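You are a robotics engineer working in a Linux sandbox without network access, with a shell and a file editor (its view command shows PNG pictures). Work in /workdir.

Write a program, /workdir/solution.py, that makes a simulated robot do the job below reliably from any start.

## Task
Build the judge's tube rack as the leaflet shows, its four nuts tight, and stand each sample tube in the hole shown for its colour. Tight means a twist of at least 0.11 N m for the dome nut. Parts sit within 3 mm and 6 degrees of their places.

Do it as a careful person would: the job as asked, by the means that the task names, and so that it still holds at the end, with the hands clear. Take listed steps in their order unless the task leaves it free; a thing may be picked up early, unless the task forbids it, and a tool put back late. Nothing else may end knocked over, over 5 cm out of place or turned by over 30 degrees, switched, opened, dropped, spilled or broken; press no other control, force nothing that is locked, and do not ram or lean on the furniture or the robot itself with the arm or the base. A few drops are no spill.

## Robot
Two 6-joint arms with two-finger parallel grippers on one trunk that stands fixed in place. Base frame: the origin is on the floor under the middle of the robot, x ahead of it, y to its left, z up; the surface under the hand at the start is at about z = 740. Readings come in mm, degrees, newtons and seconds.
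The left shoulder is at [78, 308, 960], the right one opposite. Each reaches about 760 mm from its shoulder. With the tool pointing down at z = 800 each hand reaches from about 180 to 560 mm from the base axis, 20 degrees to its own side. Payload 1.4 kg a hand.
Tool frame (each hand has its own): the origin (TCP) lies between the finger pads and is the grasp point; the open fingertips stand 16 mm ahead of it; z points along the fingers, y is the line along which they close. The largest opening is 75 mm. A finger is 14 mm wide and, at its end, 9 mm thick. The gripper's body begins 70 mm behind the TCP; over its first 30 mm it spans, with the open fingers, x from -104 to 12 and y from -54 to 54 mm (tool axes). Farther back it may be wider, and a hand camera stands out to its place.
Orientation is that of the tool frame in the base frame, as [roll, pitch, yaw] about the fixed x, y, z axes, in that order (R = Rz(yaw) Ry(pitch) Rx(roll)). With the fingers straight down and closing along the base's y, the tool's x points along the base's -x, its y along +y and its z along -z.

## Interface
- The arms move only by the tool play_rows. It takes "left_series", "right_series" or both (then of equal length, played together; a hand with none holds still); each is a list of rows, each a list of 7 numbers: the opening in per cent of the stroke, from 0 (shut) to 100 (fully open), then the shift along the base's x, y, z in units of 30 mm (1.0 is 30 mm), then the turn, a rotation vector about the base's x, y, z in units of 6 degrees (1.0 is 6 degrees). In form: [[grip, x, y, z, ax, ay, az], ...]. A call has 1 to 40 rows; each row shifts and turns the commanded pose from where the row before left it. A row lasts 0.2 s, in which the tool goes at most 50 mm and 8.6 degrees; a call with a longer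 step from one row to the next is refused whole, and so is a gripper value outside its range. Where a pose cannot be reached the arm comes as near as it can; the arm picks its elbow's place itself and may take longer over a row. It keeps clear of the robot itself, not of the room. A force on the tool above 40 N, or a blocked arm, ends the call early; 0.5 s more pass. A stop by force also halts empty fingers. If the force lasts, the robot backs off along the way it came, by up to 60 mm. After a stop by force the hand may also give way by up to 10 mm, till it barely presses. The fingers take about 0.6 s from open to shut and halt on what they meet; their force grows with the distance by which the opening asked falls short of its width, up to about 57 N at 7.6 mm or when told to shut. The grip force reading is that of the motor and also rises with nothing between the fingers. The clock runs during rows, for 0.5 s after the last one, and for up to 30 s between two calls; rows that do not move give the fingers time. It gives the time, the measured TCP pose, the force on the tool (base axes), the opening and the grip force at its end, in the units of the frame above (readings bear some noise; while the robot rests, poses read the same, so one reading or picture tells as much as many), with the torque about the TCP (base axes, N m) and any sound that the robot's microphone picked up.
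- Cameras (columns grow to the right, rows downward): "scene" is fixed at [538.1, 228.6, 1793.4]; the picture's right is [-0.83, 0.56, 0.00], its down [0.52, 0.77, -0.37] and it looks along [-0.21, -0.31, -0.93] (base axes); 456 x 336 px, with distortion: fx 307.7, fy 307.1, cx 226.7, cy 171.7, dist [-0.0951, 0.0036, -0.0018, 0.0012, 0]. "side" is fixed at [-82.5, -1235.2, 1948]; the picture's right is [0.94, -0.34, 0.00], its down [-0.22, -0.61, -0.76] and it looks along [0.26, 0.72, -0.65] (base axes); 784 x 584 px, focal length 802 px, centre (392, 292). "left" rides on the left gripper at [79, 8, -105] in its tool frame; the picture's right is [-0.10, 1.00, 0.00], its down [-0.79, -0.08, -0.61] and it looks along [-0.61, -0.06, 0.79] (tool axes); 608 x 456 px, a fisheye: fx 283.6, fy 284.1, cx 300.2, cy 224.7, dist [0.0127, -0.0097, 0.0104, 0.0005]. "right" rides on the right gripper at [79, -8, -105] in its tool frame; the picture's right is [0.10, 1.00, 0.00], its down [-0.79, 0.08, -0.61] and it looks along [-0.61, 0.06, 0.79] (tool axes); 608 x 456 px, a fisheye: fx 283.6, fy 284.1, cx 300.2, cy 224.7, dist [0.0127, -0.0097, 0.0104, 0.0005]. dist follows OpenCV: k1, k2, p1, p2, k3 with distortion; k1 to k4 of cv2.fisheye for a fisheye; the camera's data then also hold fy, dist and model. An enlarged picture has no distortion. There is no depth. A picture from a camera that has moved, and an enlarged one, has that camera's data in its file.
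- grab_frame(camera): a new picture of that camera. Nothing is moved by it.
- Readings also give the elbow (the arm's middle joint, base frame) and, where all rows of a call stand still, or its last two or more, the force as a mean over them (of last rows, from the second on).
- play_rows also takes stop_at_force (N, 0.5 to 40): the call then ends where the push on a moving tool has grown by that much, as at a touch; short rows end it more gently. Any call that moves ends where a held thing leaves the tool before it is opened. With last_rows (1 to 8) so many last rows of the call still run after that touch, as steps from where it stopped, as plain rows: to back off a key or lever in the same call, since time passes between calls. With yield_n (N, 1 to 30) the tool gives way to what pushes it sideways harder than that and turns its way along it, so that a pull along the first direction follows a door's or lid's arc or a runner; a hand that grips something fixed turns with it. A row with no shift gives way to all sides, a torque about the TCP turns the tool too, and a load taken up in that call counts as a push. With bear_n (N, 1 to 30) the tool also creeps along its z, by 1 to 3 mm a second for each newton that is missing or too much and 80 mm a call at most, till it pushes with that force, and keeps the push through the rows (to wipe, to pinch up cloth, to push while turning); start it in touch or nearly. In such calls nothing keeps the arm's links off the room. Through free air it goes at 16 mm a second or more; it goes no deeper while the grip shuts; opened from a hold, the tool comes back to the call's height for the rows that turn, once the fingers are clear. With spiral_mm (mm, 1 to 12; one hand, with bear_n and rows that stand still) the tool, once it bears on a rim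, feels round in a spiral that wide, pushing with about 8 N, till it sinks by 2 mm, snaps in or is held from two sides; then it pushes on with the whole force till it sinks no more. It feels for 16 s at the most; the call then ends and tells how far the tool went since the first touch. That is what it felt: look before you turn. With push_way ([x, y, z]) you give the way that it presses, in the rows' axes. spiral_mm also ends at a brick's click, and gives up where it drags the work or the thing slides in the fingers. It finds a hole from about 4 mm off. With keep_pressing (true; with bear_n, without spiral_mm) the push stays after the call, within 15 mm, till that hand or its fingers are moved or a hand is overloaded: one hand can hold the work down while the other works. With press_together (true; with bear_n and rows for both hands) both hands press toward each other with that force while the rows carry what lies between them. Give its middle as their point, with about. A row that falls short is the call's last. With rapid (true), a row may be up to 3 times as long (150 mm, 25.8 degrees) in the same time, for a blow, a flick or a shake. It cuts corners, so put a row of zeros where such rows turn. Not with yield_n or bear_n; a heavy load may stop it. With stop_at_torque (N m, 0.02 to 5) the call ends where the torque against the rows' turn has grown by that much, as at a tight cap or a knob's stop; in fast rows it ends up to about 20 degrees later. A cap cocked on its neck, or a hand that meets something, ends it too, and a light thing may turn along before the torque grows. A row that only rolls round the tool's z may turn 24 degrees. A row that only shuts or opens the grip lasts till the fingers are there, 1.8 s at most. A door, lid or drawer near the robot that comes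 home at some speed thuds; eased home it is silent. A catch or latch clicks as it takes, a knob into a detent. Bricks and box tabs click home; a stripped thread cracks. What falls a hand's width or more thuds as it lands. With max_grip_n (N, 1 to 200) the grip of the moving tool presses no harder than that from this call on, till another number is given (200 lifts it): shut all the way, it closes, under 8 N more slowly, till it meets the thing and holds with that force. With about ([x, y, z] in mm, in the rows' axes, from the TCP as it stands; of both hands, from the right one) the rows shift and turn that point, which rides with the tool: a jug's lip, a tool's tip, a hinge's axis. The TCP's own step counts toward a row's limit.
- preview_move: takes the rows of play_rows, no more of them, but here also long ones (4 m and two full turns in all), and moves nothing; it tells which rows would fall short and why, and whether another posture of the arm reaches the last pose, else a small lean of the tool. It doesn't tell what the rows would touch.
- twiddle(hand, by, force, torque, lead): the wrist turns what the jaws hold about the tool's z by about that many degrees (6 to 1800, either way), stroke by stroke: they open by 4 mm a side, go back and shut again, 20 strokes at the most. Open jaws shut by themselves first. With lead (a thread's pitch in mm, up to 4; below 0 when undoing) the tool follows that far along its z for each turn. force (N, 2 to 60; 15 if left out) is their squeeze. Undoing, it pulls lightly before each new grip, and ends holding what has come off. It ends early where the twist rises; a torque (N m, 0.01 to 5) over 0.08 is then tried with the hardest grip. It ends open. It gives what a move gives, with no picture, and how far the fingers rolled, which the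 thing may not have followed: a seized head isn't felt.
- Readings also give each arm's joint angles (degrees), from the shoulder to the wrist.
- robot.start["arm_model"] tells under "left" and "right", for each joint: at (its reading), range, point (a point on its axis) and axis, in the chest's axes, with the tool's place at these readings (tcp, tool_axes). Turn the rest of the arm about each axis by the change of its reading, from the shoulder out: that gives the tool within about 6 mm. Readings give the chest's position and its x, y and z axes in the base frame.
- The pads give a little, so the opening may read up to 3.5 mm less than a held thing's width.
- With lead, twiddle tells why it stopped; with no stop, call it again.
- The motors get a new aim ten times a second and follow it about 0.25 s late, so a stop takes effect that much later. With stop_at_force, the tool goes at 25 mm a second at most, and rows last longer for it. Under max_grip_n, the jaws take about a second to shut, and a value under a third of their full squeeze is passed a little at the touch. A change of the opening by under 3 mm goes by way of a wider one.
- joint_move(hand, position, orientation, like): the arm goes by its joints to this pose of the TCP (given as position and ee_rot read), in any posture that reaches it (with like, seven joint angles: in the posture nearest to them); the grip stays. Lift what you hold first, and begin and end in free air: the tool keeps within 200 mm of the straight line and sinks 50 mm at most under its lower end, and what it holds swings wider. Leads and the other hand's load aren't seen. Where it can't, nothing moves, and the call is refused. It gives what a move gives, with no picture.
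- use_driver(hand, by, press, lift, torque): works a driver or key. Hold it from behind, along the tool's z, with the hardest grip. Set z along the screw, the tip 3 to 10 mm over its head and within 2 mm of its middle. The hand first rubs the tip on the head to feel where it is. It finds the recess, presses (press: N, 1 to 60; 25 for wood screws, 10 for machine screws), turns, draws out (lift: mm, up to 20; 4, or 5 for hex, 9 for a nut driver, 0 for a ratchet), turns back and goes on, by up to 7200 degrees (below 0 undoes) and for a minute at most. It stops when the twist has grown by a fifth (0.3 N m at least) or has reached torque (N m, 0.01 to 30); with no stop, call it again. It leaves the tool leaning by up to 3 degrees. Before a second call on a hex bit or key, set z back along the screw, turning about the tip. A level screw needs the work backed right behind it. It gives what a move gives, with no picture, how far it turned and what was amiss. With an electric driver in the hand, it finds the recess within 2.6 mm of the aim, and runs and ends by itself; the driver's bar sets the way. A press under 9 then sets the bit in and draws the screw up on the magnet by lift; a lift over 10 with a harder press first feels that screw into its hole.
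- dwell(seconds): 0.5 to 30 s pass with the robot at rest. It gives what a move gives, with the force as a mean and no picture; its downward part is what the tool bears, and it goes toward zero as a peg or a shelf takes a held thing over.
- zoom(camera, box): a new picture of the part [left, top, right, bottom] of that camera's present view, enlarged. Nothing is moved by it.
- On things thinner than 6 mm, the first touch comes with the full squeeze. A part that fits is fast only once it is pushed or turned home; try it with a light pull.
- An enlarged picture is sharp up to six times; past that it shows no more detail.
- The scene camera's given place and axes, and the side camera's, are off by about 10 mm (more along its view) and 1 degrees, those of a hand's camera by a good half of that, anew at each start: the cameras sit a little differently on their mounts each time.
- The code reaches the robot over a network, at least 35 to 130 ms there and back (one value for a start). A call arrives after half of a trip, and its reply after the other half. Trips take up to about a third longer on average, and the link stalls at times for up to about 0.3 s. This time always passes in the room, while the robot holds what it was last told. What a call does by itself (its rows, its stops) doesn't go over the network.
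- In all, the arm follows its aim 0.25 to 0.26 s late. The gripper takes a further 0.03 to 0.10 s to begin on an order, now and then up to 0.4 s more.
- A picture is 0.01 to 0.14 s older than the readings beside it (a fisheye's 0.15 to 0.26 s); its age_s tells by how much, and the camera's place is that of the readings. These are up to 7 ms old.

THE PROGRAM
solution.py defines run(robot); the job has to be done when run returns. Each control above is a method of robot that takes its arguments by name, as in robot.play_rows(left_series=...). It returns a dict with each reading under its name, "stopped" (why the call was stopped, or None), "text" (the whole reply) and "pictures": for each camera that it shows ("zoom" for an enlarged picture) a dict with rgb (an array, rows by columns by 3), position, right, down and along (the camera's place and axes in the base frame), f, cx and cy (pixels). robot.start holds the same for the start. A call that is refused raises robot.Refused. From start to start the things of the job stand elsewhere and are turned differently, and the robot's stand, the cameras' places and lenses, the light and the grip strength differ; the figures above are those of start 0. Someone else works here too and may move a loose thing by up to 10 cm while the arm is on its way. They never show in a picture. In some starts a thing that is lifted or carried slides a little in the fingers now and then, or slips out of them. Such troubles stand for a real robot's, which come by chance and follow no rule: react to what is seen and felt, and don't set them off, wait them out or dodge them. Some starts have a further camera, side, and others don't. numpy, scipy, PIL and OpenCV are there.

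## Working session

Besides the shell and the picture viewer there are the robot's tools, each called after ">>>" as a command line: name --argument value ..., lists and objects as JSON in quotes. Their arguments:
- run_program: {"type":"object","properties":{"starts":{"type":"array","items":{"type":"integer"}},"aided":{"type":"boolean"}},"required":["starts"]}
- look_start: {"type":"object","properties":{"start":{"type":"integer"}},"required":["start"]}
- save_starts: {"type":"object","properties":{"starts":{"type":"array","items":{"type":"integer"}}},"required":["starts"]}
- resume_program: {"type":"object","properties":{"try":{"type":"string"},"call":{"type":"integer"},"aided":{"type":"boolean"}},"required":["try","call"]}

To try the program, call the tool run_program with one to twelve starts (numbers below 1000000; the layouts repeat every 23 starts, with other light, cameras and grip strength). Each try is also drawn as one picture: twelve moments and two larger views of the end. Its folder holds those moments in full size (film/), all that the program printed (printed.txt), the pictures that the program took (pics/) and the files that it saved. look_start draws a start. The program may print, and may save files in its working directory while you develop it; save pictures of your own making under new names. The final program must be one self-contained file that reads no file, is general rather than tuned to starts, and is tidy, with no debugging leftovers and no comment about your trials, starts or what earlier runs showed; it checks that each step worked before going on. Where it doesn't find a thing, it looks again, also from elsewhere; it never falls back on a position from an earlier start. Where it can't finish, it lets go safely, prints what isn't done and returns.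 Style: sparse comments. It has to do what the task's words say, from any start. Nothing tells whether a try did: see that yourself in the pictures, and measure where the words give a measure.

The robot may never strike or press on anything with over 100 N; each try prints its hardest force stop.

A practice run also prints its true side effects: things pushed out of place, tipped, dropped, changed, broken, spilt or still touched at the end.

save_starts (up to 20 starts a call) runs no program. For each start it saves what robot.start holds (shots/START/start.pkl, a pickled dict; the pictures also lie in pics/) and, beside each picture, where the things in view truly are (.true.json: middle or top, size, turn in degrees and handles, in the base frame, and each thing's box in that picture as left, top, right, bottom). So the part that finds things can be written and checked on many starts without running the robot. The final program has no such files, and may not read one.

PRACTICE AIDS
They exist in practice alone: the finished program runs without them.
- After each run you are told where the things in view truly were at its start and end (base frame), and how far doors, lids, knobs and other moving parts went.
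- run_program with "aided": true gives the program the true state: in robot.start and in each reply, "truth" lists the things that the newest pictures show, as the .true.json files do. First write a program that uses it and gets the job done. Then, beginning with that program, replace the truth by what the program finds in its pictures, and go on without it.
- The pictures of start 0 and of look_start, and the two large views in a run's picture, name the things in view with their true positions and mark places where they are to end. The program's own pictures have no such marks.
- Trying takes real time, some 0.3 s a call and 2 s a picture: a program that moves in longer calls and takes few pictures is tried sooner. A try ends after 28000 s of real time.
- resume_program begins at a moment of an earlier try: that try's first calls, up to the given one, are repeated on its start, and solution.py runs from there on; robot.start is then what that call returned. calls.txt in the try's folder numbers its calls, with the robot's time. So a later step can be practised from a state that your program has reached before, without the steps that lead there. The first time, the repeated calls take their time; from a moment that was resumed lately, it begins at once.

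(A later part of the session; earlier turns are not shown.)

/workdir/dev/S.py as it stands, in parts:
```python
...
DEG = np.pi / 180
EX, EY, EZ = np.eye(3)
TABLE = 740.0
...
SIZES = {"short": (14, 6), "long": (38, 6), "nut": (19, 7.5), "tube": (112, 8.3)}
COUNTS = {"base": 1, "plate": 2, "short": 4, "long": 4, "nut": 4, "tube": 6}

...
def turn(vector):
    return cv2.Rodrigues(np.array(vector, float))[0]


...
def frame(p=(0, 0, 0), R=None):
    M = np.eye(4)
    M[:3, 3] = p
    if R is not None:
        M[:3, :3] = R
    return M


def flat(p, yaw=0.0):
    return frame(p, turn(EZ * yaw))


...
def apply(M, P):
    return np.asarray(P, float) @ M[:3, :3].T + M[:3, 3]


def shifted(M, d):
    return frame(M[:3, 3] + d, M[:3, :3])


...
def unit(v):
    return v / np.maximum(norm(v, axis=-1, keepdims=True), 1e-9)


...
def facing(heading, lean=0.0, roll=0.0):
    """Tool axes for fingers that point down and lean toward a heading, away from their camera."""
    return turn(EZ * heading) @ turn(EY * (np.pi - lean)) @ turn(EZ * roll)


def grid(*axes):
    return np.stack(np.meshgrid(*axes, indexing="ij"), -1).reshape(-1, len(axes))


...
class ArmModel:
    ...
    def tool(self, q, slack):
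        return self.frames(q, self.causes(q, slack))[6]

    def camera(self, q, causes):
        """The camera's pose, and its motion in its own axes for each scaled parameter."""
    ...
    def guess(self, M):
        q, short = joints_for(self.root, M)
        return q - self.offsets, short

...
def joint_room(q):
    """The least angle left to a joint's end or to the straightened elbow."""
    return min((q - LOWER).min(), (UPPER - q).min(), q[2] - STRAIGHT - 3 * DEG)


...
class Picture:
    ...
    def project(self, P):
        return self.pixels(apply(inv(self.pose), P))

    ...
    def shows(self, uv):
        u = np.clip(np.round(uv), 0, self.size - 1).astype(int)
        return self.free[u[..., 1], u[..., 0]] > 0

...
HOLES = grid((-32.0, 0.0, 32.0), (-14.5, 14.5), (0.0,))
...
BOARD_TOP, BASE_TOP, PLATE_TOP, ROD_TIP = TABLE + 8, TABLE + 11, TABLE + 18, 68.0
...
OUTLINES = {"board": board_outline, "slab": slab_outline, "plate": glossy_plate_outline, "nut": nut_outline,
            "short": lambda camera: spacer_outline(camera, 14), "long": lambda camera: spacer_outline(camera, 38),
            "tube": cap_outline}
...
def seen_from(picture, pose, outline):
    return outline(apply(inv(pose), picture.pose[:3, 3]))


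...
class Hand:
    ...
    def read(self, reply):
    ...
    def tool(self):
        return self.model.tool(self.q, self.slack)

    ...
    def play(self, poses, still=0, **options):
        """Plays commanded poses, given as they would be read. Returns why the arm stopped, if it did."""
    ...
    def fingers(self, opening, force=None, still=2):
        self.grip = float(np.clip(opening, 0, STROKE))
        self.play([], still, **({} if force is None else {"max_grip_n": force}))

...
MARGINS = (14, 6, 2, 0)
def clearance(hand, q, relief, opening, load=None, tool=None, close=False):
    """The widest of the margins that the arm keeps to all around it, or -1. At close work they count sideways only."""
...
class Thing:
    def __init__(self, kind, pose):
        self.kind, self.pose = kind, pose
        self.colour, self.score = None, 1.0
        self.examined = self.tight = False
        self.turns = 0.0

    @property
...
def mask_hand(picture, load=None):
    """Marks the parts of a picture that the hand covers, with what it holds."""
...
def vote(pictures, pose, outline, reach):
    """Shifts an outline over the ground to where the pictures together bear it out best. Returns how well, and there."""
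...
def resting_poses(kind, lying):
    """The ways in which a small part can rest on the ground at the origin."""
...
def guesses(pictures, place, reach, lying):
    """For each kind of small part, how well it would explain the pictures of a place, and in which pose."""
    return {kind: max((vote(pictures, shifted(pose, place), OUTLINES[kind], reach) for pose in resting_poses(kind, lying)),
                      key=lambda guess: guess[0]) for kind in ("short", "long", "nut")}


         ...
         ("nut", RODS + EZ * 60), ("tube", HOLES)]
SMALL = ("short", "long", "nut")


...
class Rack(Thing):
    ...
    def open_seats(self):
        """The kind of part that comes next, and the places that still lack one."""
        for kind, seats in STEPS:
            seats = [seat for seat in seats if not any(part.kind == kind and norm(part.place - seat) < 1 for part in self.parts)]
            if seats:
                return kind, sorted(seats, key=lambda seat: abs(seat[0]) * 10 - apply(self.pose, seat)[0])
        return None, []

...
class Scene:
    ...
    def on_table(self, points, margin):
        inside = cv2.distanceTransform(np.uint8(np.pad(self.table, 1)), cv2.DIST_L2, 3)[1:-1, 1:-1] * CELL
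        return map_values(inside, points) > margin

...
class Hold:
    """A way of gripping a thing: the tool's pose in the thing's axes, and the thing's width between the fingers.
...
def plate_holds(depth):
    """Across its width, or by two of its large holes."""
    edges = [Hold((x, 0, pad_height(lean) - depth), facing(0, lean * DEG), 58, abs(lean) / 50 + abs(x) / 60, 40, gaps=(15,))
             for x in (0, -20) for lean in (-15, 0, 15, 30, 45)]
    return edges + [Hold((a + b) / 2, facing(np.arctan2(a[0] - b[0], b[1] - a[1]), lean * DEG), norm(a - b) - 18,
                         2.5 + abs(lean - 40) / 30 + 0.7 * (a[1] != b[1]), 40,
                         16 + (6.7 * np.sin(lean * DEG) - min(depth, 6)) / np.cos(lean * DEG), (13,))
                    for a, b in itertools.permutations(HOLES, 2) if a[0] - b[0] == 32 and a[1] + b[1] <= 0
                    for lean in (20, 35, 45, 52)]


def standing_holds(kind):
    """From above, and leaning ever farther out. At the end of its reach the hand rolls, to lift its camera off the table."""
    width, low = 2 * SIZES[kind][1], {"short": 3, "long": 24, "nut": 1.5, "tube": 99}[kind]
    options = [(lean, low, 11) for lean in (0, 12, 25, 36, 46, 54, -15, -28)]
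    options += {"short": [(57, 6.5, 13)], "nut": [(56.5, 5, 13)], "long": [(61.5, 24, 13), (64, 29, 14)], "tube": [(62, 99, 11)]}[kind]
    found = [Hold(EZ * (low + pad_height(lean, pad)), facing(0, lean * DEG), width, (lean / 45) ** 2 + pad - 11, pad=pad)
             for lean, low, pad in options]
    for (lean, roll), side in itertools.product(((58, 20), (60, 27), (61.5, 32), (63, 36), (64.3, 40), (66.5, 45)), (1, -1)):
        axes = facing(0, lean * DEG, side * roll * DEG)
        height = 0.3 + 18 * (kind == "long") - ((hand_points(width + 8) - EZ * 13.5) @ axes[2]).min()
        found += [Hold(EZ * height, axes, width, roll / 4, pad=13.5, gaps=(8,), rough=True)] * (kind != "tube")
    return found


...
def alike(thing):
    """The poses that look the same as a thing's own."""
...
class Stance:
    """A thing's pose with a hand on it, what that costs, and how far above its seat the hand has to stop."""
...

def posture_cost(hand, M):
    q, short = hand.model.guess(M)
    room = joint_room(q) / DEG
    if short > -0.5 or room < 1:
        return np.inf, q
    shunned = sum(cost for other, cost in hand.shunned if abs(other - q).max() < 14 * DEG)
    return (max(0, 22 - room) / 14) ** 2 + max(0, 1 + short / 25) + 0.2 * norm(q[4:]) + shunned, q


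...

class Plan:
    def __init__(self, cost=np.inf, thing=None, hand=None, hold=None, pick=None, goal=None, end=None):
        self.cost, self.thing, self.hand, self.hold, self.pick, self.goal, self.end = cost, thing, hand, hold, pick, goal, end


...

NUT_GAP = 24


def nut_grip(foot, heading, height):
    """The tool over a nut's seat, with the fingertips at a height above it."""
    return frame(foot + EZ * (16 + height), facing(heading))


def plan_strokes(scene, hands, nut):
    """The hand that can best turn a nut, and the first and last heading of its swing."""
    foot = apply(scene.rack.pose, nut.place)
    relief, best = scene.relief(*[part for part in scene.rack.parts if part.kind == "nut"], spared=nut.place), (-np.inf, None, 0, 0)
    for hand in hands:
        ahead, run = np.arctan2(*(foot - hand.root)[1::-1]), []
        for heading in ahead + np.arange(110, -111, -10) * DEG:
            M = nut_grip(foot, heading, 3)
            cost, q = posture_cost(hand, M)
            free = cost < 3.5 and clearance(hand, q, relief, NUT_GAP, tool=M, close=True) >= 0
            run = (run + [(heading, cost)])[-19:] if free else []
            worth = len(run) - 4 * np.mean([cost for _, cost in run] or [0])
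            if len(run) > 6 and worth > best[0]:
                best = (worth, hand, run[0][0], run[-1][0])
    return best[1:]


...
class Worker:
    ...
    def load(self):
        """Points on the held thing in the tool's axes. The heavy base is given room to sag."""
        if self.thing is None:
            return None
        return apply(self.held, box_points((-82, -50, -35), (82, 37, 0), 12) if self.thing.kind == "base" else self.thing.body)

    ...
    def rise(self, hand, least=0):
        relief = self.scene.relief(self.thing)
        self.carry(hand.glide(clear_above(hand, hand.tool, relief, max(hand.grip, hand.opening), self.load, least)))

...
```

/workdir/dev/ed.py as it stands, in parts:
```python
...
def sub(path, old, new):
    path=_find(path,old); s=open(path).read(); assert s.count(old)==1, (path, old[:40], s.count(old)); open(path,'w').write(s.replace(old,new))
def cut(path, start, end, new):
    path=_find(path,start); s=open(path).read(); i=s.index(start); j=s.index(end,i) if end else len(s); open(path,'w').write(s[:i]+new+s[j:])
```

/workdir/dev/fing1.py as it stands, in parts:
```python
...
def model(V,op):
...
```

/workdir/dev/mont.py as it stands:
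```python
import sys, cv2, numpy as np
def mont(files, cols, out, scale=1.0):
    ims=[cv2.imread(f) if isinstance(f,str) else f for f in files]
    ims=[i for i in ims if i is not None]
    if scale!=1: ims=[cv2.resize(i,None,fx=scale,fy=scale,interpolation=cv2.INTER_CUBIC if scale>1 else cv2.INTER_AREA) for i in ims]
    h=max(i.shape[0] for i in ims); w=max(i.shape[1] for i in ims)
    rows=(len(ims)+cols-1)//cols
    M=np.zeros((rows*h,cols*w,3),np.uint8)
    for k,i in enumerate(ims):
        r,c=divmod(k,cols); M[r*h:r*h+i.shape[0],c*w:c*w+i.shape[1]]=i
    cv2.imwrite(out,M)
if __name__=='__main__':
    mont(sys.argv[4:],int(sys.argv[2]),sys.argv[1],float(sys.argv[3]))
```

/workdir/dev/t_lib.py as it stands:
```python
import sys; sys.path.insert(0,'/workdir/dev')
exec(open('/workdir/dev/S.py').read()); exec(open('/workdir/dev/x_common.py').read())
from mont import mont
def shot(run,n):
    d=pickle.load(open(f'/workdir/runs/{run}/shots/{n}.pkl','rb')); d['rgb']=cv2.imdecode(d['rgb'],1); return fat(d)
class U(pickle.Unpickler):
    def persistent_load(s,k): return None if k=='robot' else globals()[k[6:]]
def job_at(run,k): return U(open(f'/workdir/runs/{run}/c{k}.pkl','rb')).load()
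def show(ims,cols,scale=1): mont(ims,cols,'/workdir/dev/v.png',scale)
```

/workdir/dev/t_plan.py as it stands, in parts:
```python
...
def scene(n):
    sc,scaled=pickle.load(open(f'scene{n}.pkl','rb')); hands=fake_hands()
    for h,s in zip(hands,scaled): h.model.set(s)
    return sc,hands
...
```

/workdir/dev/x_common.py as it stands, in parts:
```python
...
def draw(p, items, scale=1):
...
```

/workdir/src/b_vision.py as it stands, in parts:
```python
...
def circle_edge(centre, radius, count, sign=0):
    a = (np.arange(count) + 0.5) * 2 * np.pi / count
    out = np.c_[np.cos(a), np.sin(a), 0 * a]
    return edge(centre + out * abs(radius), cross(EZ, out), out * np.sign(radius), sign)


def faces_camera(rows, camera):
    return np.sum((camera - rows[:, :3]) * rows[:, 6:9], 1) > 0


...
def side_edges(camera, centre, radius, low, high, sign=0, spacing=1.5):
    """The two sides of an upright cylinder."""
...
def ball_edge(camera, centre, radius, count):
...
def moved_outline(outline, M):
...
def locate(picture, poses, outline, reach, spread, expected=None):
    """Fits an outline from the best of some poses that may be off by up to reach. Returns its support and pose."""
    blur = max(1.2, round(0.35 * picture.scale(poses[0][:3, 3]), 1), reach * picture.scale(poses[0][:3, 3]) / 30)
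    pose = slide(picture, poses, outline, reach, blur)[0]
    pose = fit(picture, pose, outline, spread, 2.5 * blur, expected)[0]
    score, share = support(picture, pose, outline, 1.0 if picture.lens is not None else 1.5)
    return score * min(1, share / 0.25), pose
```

```bash
cd /workdir; sed -n '60,70p;309,321p;382,393p' runs/032_start53/log.txt | cut -c1-190; sed -n '520,537p' runs/032_start53/log.txt | cut -c1-190
```

```text
  156 PLAN short   [332.   5. 740.] right lean 0  cost 0.0 -> rack [63. 19.  0.] drop 0
  165    r go.travel [330.5   4.9 818.4] lag [-0.9  0.2 -0.6] F [-2. -1.  0.] M 0.0 0.02 0.01 yaw -130 op 29.8 
  166    r move.pick [331.7   4.9 820.2] lag [-0.9  0.2 -0.6] F [-3. -1.  2.] M 0.02 0.02 -0.01 yaw -130 op 29.8 
  167  fit003 examine.examine_part pic30 0.88 [ 0.4 -0.2  0.   0.   0.   0. ] 88 45 50
  167    r glide.line [330.3   4.6 817.9] lag [-0.3  0.1 -1.2] F [ 1.  1. -1.] M -0.01 0.02 0.03 yaw -130 op 29.8 
  169    r glide.line [330.1   4.9 781.2] lag [-0.5  0.4  0.1] F [-0.  0.  1.] M 0.0 0.03 -0.02 yaw -130 op 29.8 
  171    r onward.line [330.7   4.4 759.5] lag [-0.4  0.3  0.5] F [-0. -0.  1.] M -0.03 0.03 -0.01 yaw -130 op 29.8 
  173    r pick.fingers [331.3   4.4 758.5] lag [ 0.2  0.3 -0.4] F [ 1.  0. -1.] M -0.02 0.0 0.0 yaw -130 op 11.0 
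  174    r glide.line [331.1   4.9 777. ] lag [-0.2  0.6 -1.6] F [-1. -1. -2.] M 0.0 -0.09 0.03 yaw -130 op 11.0 
  180    r go.travel [ 393.1 -384.8  864.6] lag [0.  0.3 0.4] F [-2.  0. -0.] M 0.0 -0.01 -0.03 yaw 175 op 0.0 stopped in row 22 (right hand): the held thing left the tool; the comm
  180 TROUBLE Lost a short slipped out of the fingers @ work>advance>move>thread_on>seek>hover>go>carry
  592 PLAN short  lying [ 421. -384.  746.] right lean 90 rough cost 8.9 ->  [325. -15. 740.] drop 0
  598    r go.travel [ 426.6 -378.6  826.1] lag [-0.4  0.2 -0.8] F [ 3. -0. -1.] M 0.03 0.03 -0.01 yaw -137 op 29.9 
  599    r move.pick [ 426.6 -379.6  825.3] lag [-0.5  0.2 -0.8] F [ 3. -1. -1.] M 0.0 0.02 -0.03 yaw -137 op 29.9 
  600  fit038 examine.examine_part pic87 0.77 [ 0.7 -1.9 -0.1 -0.   0.   1.2] 77 36 46
  600    r glide.line [ 428.6 -379.4  826.4] lag [-0.2  0.1 -0.5] F [-2.  1. -0.] M 0.01 -0.01 0.04 yaw -139 op 29.9 
  601    r glide.line [ 428.4 -379.9  780.4] lag [-0.4 -0.4  1.5] F [ 0. -0.  2.] M 0.0 0.02 0.04 yaw -139 op 29.9 
  602    r onward.line [ 429.1 -379.3  778.1] lag [-0.1 -0.3  0.6] F [-0. -0.  1.] M -0.01 0.03 0.02 yaw -139 op 29.9 
  604    r onward.line [ 428.7 -379.6  759. ] lag [-0.2 -0.4  2.8] F [-3.  0.  5.] M 0.01 -0.16 0.05 yaw -139 op 29.8 
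  605    r onward.line [ 428.6 -380.4  758.6] lag [-0.4 -1.4  4.4] F [ 0.  1. 10.] M -0.01 -0.27 0.06 yaw -139 op 29.8 
  606    r onward.line [ 428.6 -379.3  758.2] lag [-0.5 -1.3  5.7] F [-1.  1. 11.] M 0.08 -0.16 -0.04 yaw -139 op 29.8 
  607    r pick.fingers [ 428.  -379.1  759.4] lag [-1.1 -1.   6.9] F [-6.  1.  5.] M 0.04 -0.09 0.06 yaw -139 op 24.6 stopped in row 1 (right hand): the force on the tool passed its limit 
  608    r pick.fingers [ 427.1 -379.2  759.7] lag [-0.9 -0.1  0.3] F [-3.  1.  2.] M 0.02 -0.07 0.02 yaw -139 op 29.7 
  608 TROUBLE Trouble the fingers missed the short @ work>advance>move>pick
  676 PLAN short  lying [318. -21. 746.] right lean 42  cost 3.9 -> rack [-63. -19.   0.] drop 0
  682    r go.travel [317.1 -21.8 815.2] lag [ 0.3  0.6 -1.4] F [ 2.  2. -2.] M 0.0 -0.01 0.02 yaw -137 op 30.4 
  682    r move.pick [318.1 -21.1 816.1] lag [ 0.2  0.6 -1.4] F [ 2.  1. -1.] M -0.04 0.04 -0.02 yaw -137 op 30.4 
  684  fit043 examine.examine_part pic92 0.74 [ 1.4 -0.9 -0.2 -0.   0.   4.5] 74 44 45 39 40 33
  684    r glide.line [318.  -21.6 815.8] lag [-0.   0.2 -0.7] F [ 1.  1. -1.] M -0.03 -0.02 -0.02 yaw -136 op 30.4 
  685    r glide.line [318.1 -22.  778.1] lag [ 0.1 -0.2 -0.4] F [-1.  2.  1.] M 0.0 -0.02 -0.08 yaw -136 op 30.4 
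  687    r onward.line [318.2 -22.  757.7] lag [ 0.3 -0.4  0.7] F [-5. -5.  5.] M -0.01 -0.11 -0.12 yaw -135 op 30.4 
  688    r onward.line [318.2 -22.5 757. ] lag [ 0.4 -1.1  1.2] F [-9. -8. 17.] M -0.05 -0.05 -0.04 yaw -135 op 30.4 
  689    r onward.line [317.4 -21.7 756.8] lag [-0.2 -1.   1.5] F [-10. -12.  20.] M 0.28 0.13 0.25 yaw -135 op 30.3 
  690    r pick.fingers [317.1 -21.8 757.1] lag [-0.3 -0.9  2. ] F [-3. -2.  4.] M -0.02 0.01 -0.03 yaw -135 op 25.2 stopped in row 1 (right hand): the force on the tool passed its limit 
  692    r pick.fingers [317.6 -21.8 757.3] lag [0.5 0.  0.2] F [ 0.  1. -1.] M -0.01 -0.04 0.03 yaw -135 op 30.3 
  692 TROUBLE Trouble the fingers missed the short @ work>advance>move>pick
  932    r onward.line [ 324.  -315.5  858.7] lag [ 0.3  1.1 -0.1] F [-1. -1.  1.] M 0.02 0.05 0.02 yaw 125 op 57.0 
  933    r seek.hover [ 323.9 -315.5  858.7] lag [ 0.2  1.1 -0.1] F [ 0. -1.  1.] M 0.02 0.03 0.0 yaw 125 op 57.0 
  933  fit060 hover.examine_slab pic135 0.57 [-2.6  1.5 20.6 -0.8  0.2  0.4] 38 36 36 37 41 52 57 36 31 20 29 33 32 32
  936  fit061 hover.examine_held pic136 0.18 [ 0.6 -0.7  1.8 -0.3 -0.1 -0. ] 
  936    r onward.line [ 323.7 -313.5  856.3] lag [-0.2  0.6  0.1] F [-0.  0. -0.] M -0.04 -0.03 -0.02 yaw 126 op 57.0 
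  937    r onward.line [ 325.  -312.2  856.6] lag [0.8 1.3 0.6] F [-2. -0. -0.] M -0.02 -0.01 0.01 yaw 126 op 57.0 
  938    r onward.line [ 323.3 -312.9  855.3] lag [-0.   1.4 -0.2] F [1. 3. 0.] M 0.0 0.03 -0.02 yaw 126 op 57.0 
  940    r onward.line [ 323.8 -313.5  844. ] lag [-0.4  0.9  0.1] F [ 1.  1. -0.] M -0.02 0.04 0.01 yaw 126 op 57.0 
  942    r onward.line [ 341.6 -323.2  814.4] lag [17.8 -9.7 14.2] F [ 2. -1.  5.] M -0.39 -0.19 0.05 yaw 122 op 56.8 
  944    r let_go.fingers [ 327.3 -313.7  801.1] lag [3.1 0.5 1.5] F [-1. -0. -1.] M -0.06 -0.12 -0.03 yaw 126 op 64.9 
  945    r glide.line [ 328.2 -313.2  831.6] lag [0.9 0.5 0.5] F [ 1. -1. -3.] M -0.04 -0.04 0.01 yaw 126 op 64.9 
  946    r move.thread_on [ 326.4 -313.8  829.6] lag [0.9 0.5 0.4] F [-0.  0. -1.] M -0.01 -0.04 0.03 yaw 127 op 64.9 
  950  fit062 thread_on.examine_seat pic137 0.18 [ 1.5  1.2  3.2 -0.7 -0.6 -0.2] 
  950    r go.travel [ 341.4 -334.3  865.4] lag [1.  0.9 0.8] F [-3.  1.  1.] M -0.03 -0.01 -0.04 yaw 160 op 50.1 
  951    r confirm.view [ 342.  -333.8  866.6] lag [1.  0.9 0.8] F [-3.  1.  0.] M 0.0 -0.02 -0.04 yaw 160 op 50.1 
  951  fit063 confirm.examine_slab pic138 0.41 [-9.1  7.4  6.   0.1  0.1  8.6] 33 33 25 24 33 28 16 36 30 27 33 27 41 33
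  951  fit064 confirm.examine_seat pic139 0.15 [-0.2 -0.4  0.7  0.6  0.3  0.1] 
  951 TROUBLE Lost a plate is not in its place @ work>advance>move>thread_on>confirm
```

```bash
cd /workdir; for s in 46 47 48 50 51 55 58 59 61 63 68; do awk -v s=$s '/PLAN/{k=$3; l=$0} /examine_held/{if(k=="tube"){split(l,a,"lean "); print s, substr(a[2],1,3), $0}}' runs/032_start$s/log.txt; done | cut -c1-130 | head -50; python3 - <<'EOF'
import json,glob
t=json.load(open(sorted(glob.glob('/workdir/shots/0/pics/*side*.true.json'))[0]))
for o in (t['things'] if isinstance(t,dict) else t):
    if 'tube' in o['name'] or 'block' in o['name']: print(o)
EOF
```

```text
47 12   1108  fit090 hover.examine_held pic103 0.57 [ 0.8  0.   1.5 -0.  -0.1 -0. ] 54 57 16
47 0    1153  fit094 hover.examine_held pic107 0.56 [-1.2  0.9 -0.3  0.1 -0.  -0. ] 56 56 55
47 12   1205  fit098 hover.examine_held pic111 0.57 [ 0.7  0.1  1.4 -0.1 -0.1 -0. ] 53 57 6
47 12   1246  fit102 hover.examine_held pic115 0.53 [-0.2  0.3 -0.6 -0.   0.1  0. ] 53 51 52
47 0    1286  fit106 hover.examine_held pic119 0.50 [ 0.4  0.4  0.6  0.2  0.1 -0. ] 50 50 36
47 0    1325  fit110 hover.examine_held pic123 0.52 [0.6 0.6 0.8 0.1 0.1 0. ] 52 52 50
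51 0    1242  fit085 hover.examine_held pic101 0.55 [ 1.   0.6  1.  -0.  -0.  -0. ] 53 54 55
51 12   1281  fit089 hover.examine_held pic105 0.54 [0.4 0.4 0.3 0.  0.1 0. ] 53 54 52
51 12   1321  fit093 hover.examine_held pic109 0.46 [1.1 0.9 1.  0.2 0.1 0. ] 33 46 17
51 0    1364  fit097 hover.examine_held pic113 0.54 [-1.   0.1 -1.1  0.2  0.3 -0. ] 35 54 46
51 12   1404  fit101 hover.examine_held pic117 0.52 [ 1.   0.8  1.2 -0.1  0.1 -0. ] 33 52 20
51 0    1447  fit105 hover.examine_held pic121 0.56 [0.6 0.6 0.6 0.1 0.1 0. ] 55 56 53
{'name': 'blue-capped sample tube', 'centre': [398.0, -323.0, 802.0], 'size': [17.0, 17.0, 112.0], 'yaw': -65.0, 'tilt': 0, 'foot_top_z': [746.0, 858.0], 'box': [462, 382, 474, 415]}
{'name': 'blue-capped sample tube', 'centre': [372.0, -385.0, 802.0], 'size': [17.0, 17.0, 112.0], 'yaw': -65.0, 'tilt': 0, 'foot_top_z': [746.0, 858.0], 'box': [462, 409, 474, 444]}
{'name': 'green-capped sample tube', 'centre': [334.0, -303.0, 802.0], 'size': [17.0, 17.0, 112.0], 'yaw': -65.0, 'tilt': 0, 'foot_top_z': [746.0, 858.0], 'box': [427, 382, 438, 417]}
{'name': 'green-capped sample tube', 'centre': [417.0, -364.0, 802.0], 'size': [17.0, 17.0, 112.0], 'yaw': -65.0, 'tilt': 0, 'foot_top_z': [746.0, 858.0], 'box': [480, 395, 492, 429]}
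{'name': 'yellow-capped sample tube', 'centre': [380.0, -282.0, 802.0], 'size': [17.0, 17.0, 112.0], 'yaw': -65.0, 'tilt': 0, 'foot_top_z': [746.0, 858.0], 'box': [445, 369, 456, 402]}
```

```bash
cd /workdir/dev; cat > t_tube.py <<'EOF'
from t_lib import *
ims=[]
def body(camera): 
    return np.vstack([side_edges(camera,np.zeros(3),8,8,96,0,4), (lambda r:r[r[:,2]<8])(ball_edge(camera,EZ*8,8,20))])
for s,n,lean in ((47,103,12),(47,107,0),(47,119,0),(51,101,0),(51,109,12),(51,117,12)):
    hold=[h for h in standing_holds('tube') if abs(np.degrees(np.arcsin(-h.tool[2,0]))-lean)<1][0]
    for k in (n-1,n):
        p=mask_hand(shot(f'032_start{s}',k)); pose=p.tool@inv(hold.tool)
        im=draw(p,[(pose,body),(pose,cap_outline)],3 if p.lens is not None else 1)
        if p.lens is not None: im=im[120:120+760,900-380:900+380]; raw=cv2.resize(p.rgb[:,:,::-1],None,fx=3,fy=3,interpolation=cv2.INTER_CUBIC)[120:120+760,900-380:900+380]; ims.append(cv2.resize(raw,(456,456)))
        ims.append(cv2.resize(im,(456,456)))
show(ims[:12],3,0.85)
EOF
python3 t_tube.py
```

```text
(no output)
```

View /workdir/dev/v.png

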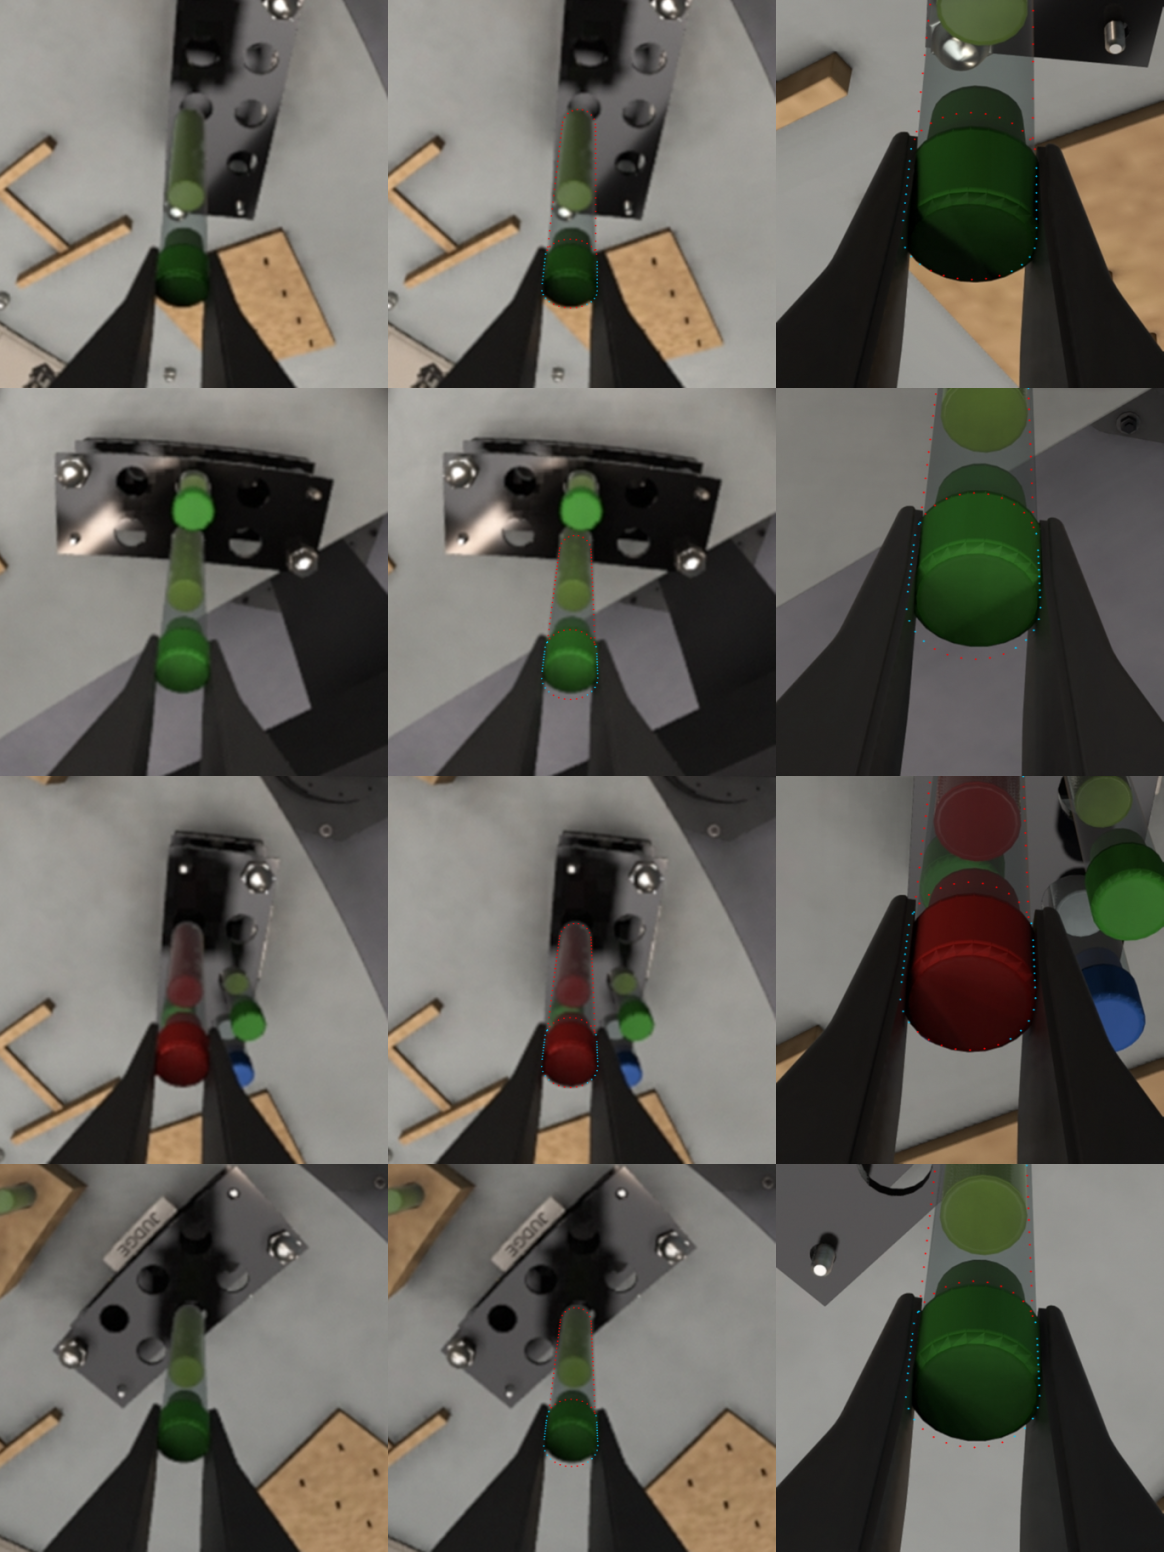

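```bash
cd /workdir/dev; cat > t_tube.py <<'EOF'
from t_lib import *
ims=[]
def tube_outline(camera):
    foot = ball_edge(camera, EZ * 8, 8, 36)
    rims = [circle_edge(EZ * z, r, 24) for z, r in ((99, 8.5), (112, 8))]
    return np.vstack([side_edges(camera, np.zeros(3), 8, 8, 96, 0, 5), foot[foot[:, 2] < 8]]
                     + [rim[faces_camera(rim, camera) != ((camera[2] > 112) == (rim[0, 2] == 112))] for rim in rims])
def search(p,held):
    grip=frame(held[:3,:3].T@(EZ*11-held[:3,3])); o=moved_outline(tube_outline,inv(grip))
    near=max((locate(p,[p.tool@held@grip],o,2,(1.5,1.5,1.5,2,2,1)) for _ in (0,)),key=lambda f:f[0])
    far=max((locate(p,[p.tool@frame(EZ*11,turn(EY*a*DEG))@frame(-EZ*11)@held@grip],o,7,(1.5,1.5,1.5,2,2,1)) for a in (0,-4,4,-9,9,-15,15)),key=lambda f:f[0])
    return [(f[0],inv(p.tool)@f[1]@inv(grip)) for f in (near,far)]
for s,n,lean in ((47,103,12),(47,107,0),(47,111,12),(47,115,12),(47,119,0),(47,123,0),(51,101,0),(51,105,12),(51,109,12),(51,113,0),(51,117,12),(51,121,0)):
    hold=[h for h in standing_holds('tube') if abs(np.degrees(np.arcsin(-h.tool[2,0]))-lean)<1][0]
    p=mask_hand(shot(f'032_start{s}',n-1)); held=inv(hold.tool); line=f'{s} {n}'
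    for wrong in (np.eye(4),frame(EZ*11,turn(EY*7*DEG))@frame(-EZ*11),frame(EZ*-4)):
        r=search(p,wrong@held)
        line+=' | '+' '.join('%.2f(%4.1f %4.1f %4.1f)'%(sc,*(hold.tool@h)[:3,3]) for sc,h in r)
        if wrong[0,0]==1 and wrong[2,3]==0: ims.append(draw(p,[(p.tool@r[0][1],tube_outline)],3)[220:220+600,900-200:900+200])
    print(line)
show(ims[:12],6,0.75)
EOF
python3 t_tube.py
```

```text
47 103 | 0.79( 0.5 -2.0 -0.4) 0.79( 0.5 -2.0 -0.4) | 0.69(-10.0  1.9  0.4) 0.73( 3.7 -1.8 -5.0) | 0.76(-0.4 -2.1  1.9) 0.78( 0.7 -2.0  0.4)
47 107 | 0.71(-6.0 -0.4 -1.0) 0.71(-23.7 -0.7  0.0) | 0.61(-8.4 -0.4 -1.3) 0.74(-24.6  0.9  2.0) | 0.72(-5.8 -0.4  0.7) 0.72(-6.1 -0.4  1.0)
47 111 | 0.70(-0.3 -1.2  0.2) 0.70(-0.3 -1.2  0.2) | 0.63(-9.7 -1.2  0.6) 0.69( 1.1 -1.2 -2.8) | 0.70(-0.9 -1.3  1.9) 0.70(-0.9 -1.3  1.9)
47 115 | 0.75(-2.5 -0.4 -0.9) 0.78(-9.0 -1.0 -0.3) | 0.68(-9.8 -1.0  1.0) 0.78(-9.0 -1.0 -0.3) | 0.74(-3.2 -0.4  0.9) 0.77(-9.5 -1.1  0.9)
47 119 | 0.84(-1.0  0.0 -0.4) 0.84(-1.0  0.0 -0.4) | 0.70(-8.8  0.2 -0.3) 0.84(-1.0  0.0 -0.7) | 0.84(-1.6 -0.0  1.7) 0.84(-1.6 -0.0  1.7)
47 123 | 0.74( 0.1 -0.1 -0.3) 0.79(-7.2 -1.3 -0.4) | 0.72(-11.2 -1.9 -0.1) 0.78(-7.2 -1.3  0.1) | 0.71(-0.9 -0.0  2.9) 0.76(-8.2 -1.5  2.3)
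51 101 | 0.76(-1.5  0.6 -0.9) 0.76(-1.5  0.6 -0.9) | 0.56(-8.9  0.7 -1.2) 0.76(-1.0  0.6 -1.9) | 0.73(-2.3  0.6  1.6) 0.73(-2.3  0.6  1.6)
51 105 | 0.73(-2.7 -0.1 -0.9) 0.73(-2.7 -0.1 -0.9) | 0.61(-9.8  0.2  1.5) 0.73(-2.6 -0.1 -1.2) | 0.71(-3.7 -0.2  1.5) 0.73(-9.4  0.3  1.6)
51 109 | 0.80( 1.7  0.7 -0.6) 0.80( 1.7  0.7 -0.6) | 0.70(-9.5  1.2  0.1) 0.79( 1.5  0.6 -0.1) | 0.79(-0.1  0.8  3.0) 0.79(-0.1  0.8  3.0)
51 113 | 0.91( 0.3 -0.9  0.3) 0.94( 0.4 -0.9 -0.2) | 0.77(-6.6 -1.3 -0.0) 0.94( 0.4 -1.0 -0.3) | 0.92(-0.7 -1.0  3.4) 0.92(-0.7 -1.0  3.4)
51 117 | 0.73(-1.4 -0.2 -0.6) 0.73(-1.4 -0.2 -0.6) | 0.65(-9.4  2.1  0.1) 0.73(-1.4 -0.2 -1.0) | 0.69(-2.5 -0.3  1.8) 0.69(-2.5 -0.3  1.8)
51 121 | 0.78(-0.6 -1.4 -0.1) 0.78(-0.6 -1.4 -0.1) | 0.60(-9.2  0.8  0.1) 0.77(-2.9 -1.5  4.2) | 0.76(-1.3 -1.5  2.0) 0.76(-3.4 -1.5  6.3)
```

View /workdir/dev/v.png

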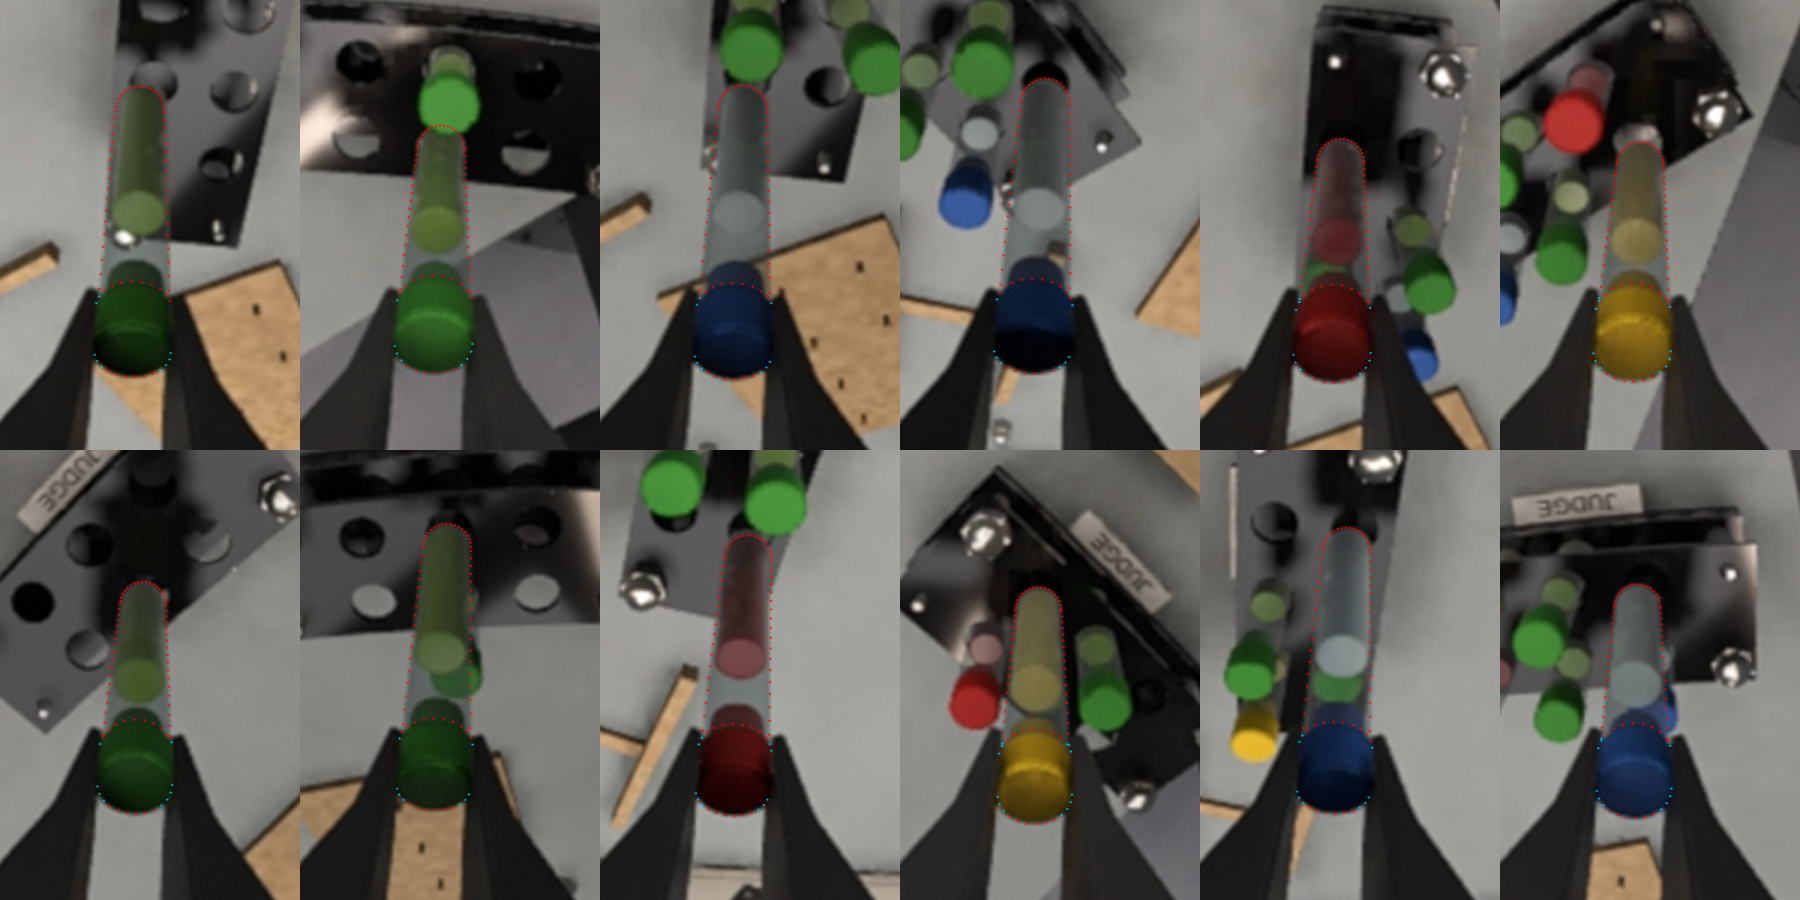

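```bash
cd /workdir; cat > /tmp/e3.py <<'EOF'
from ed import *
# ---- small things
sub('a_geom.py', '''def grid(*axes):''', '''def best_of(options):
    return max(options, key=lambda option: option[0])


def grid(*axes):''')
sub('c_hand.py', '''        self.play([], still, **({} if force is None else {"max_grip_n": force}))''',
 '''        return self.play([], still, **({} if force is None else {"max_grip_n": force}))''')
sub('e_calib.py', '''        self.turns = 0.0
''', '''        self.turns, self.mishaps = 0.0, 0
''')
sub('f_find.py', '''    return {kind: max((vote(pictures, shifted(pose, place), OUTLINES[kind], reach) for pose in resting_poses(kind, lying)),
                      key=lambda guess: guess[0]) for kind in ("short", "long", "nut")}''',
'''    return {kind: best_of(vote(pictures, shifted(pose, place), OUTLINES[kind], reach) for pose in resting_poses(kind, lying))
            for kind in SMALL}''')
sub('g_scene.py', 'SMALL = ("short", "long", "nut")\n', '')
sub('a_geom.py', 'COUNTS = {', 'SMALL = ("short", "long", "nut")\nCOUNTS = {')

# ---- planning
cut('h_plan.py', '''    return edges + [Hold((a + b) / 2''', '''

def standing_holds''', '''    return edges + [Hold((a + b) / 2, facing(90 * DEG, lean * DEG), 14, 2.5 + abs(lean - 40) / 30, 40,
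                         16 + (6.7 * np.sin(lean * DEG) - min(depth, 6)) / np.cos(lean * DEG), (13,))
                    for a, b in zip(HOLES[2:], HOLES) for lean in (20, 35, 45, 52)]
''')
cut('h_plan.py', 'def posture_cost(', 'class Plan:', '''def posture_cost(hand, M, spare=0.5):
    q, short = hand.model.guess(M)
    room = joint_room(q) / DEG
    if short > -spare or room < 1:
        return np.inf, q
    shunned = sum(cost for other, cost in hand.shunned if abs(other - q).max() < 14 * DEG)
    return (max(0, 22 - room) / 14) ** 2 + max(0, 1 + short / 25) + 0.2 * norm(q[4:]) + shunned, q


def best_stance(hand, tool, poses, relief, openings, drops=(0,), limit=np.inf, spare=0.5, rise=75):
    """The cheapest of a thing's poses for a hand whose tool has a given pose in the thing's axes.

    The arm must have reach to spare there, and as far above as it has to rise.
    """
    best = Stance(limit)
    postures = [(*posture_cost(hand, pose @ tool, spare), pose) for pose in poses]
    for cost, q, pose in sorted(postures, key=lambda posture: posture[0]):
        for drop, (k, opening) in itertools.product(drops, enumerate(openings)):
            extra = cost + drop / 25 + 0.8 * k
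            if extra >= best.cost:
                continue
            margin = clearance(hand, q, relief, opening, tool=shifted(pose @ tool, EZ * drop), close=True)
            total = extra + {14: 0, 6: 0.3, 2: 1.2, 0: 3, -1: np.inf}[margin]
            if total < best.cost and posture_cost(hand, shifted(pose @ tool, EZ * rise), spare)[0] < 50:
                best = Stance(total, pose, opening, drop)
    return best if best.pose is not None else Stance()


class Goal:
    """Where a thing is to go: its pose, in the rack's axes if it goes there."""
    DROPS = {"short": (0, 15, 30, 45), "long": (0, 15), "tube": (1, 6, 12)}

    def __init__(self, scene, thing, pose, on_rack=False):
        self.scene, self.kind, self.local, self.on_rack = scene, thing.kind, pose, on_rack
        self.drops = self.DROPS.get(self.kind, (0,)) if on_rack else (0, 2, 4, 6)
        self.relief = scene.relief(thing, spared=pose[:3, 3] if on_rack else None)

    @property
    def pose(self):
        return self.scene.rack.pose @ self.local if self.on_rack else self.local

    @property
    def entry(self):
        """How far above its seat the thing meets the rods or its hole."""
        return {"plate": ROD_TIP + 4, "tube": 60}.get(self.kind, ROD_TIP) - self.local[2, 3]

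    def stance(self, hand, tool, width, lying=False, limit=np.inf):
        if lying:
            side = flat((0, 0, 0), np.pi) @ frame((SIZES[self.kind][0] / 2, 0, SIZES[self.kind][1]), turn(-EY * 90 * DEG))
            poses = [self.pose @ flat((0, 0, 0), a * DEG) @ side for a in range(0, 360, 15)]
        else:
            poses = alike(Thing("short" if self.kind == "nut" else self.kind, self.pose))
        lean = -np.arcsin(np.clip(tool[2, 0], -1, 1)) / DEG * (self.on_rack and self.kind in SMALL)
        if lean > 38:
            return Stance()
        slant = max(0, lean - 29, -lean - 35) / 6
        stance = best_stance(hand, tool, poses, self.relief, [width + (20 if self.kind == "base" else 7)], self.drops,
                             limit - slant, *((10, self.entry + 22) if self.on_rack else (6, 60)))
        stance.cost += slant
        return stance


''')
sub('h_plan.py', '''NUT_GAP = 24
''', '''def plan_lookout(hand, M, slab, relief, opening, load=None):
    """A pose near a given one, and turned like it, from which the camera has a good view of a slab."""
    lens = copy.copy(hand.lens)
    lens.tool, lens.opening, lens.pose = M, opening, M @ hand.model.mount
    mask_hand(lens, load)
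    options = []
    for offset in grid(range(-90, 91, 30), range(-90, 91, 30), (0, 35, 70)):
        pose = shifted(slab.pose, -offset)
        shown = lens.shows(lens.project(apply(pose, seen_from(lens, pose, slab.outline)[:, :3])))
        steepness = unit(lens.pose[:3, 3] - pose[:3, 3])[2]
        options.append((min(shown.mean(), 0.85) + min(steepness, 0.55) - norm(offset) / 700, shifted(M, offset)))
    for _, lookout in sorted(options, key=lambda option: -option[0]):
        cost, q = posture_cost(hand, lookout, 3)
        if lookout is M or cost < 8 and clearance(hand, q, relief, opening, load, lookout) == MARGINS[0]:
            return lookout
    return M


def plan_touch(scene, hand):
    """A pose in which the fingertips rest on a bare spot of the table."""
    relief = scene.relief()
    spots = grid(np.arange(300, 540, 20), np.arange(-100, 420, 20) * hand.side, (TABLE,))
    spots = spots[(relief.room(spots) > 35) & scene.on_table(spots, 50)]
    for spot in sorted(spots, key=lambda spot: norm(spot[:2] - (420, 150 * hand.side))):
        M = frame(spot + EZ * 16, facing(np.arctan2(*(spot - hand.root)[1::-1])))
        cost, q = posture_cost(hand, M)
        if cost < 2 and clearance(hand, q, relief, 20, tool=shifted(M, EZ), close=True) == MARGINS[0]:
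            return M
    return None


NUT_GAP = 24
''')
sub('h_plan.py', 'if lookout is M or cost < 8', 'if cost < 8')
sub('h_plan.py', '''    relief, best = scene.relief(*[part for part in scene.rack.parts if part.kind == "nut"], spared=nut.place), (-np.inf, None, 0, 0)''',
 '''    relief, best = scene.relief(nut, spared=nut.place), (-np.inf, None, 0, 0)''')
sub('h_plan.py', 'M = nut_grip(foot, heading, 3)', 'M = nut_grip(foot, heading, 0.5)')
sub('g_scene.py', '''                return kind, sorted(seats, key=lambda seat: abs(seat[0]) * 10 - apply(self.pose, seat)[0])''',
'''                outward = 1 if kind == "nut" else -1
                return kind, sorted(seats, key=lambda seat: abs(seat[0]) * 10 + outward * apply(self.pose, seat)[0])''')
EOF
PYTHONPATH=dev python3 /tmp/e3.py && python3 dev/build.py && python3 - <<'EOF'
exec(open('/workdir/dev/S.py').read())
print(HOLES)
for a,b in zip(HOLES[2:],HOLES): print(a,b, np.degrees(np.arctan2(a[0]-b[0], b[1]-a[1])))
EOF
```

```text
[[-32.  -14.5   0. ]
 [-32.   14.5   0. ]
 [  0.  -14.5   0. ]
 [  0.   14.5   0. ]
 [ 32.  -14.5   0. ]
 [ 32.   14.5   0. ]]
[  0.  -14.5   0. ] [-32.  -14.5   0. ] 90.0
[ 0.  14.5  0. ] [-32.   14.5   0. ] 90.0
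[ 32.  -14.5   0. ] [  0.  -14.5   0. ] 90.0
[32.  14.5  0. ] [ 0.  14.5  0. ] 90.0
```

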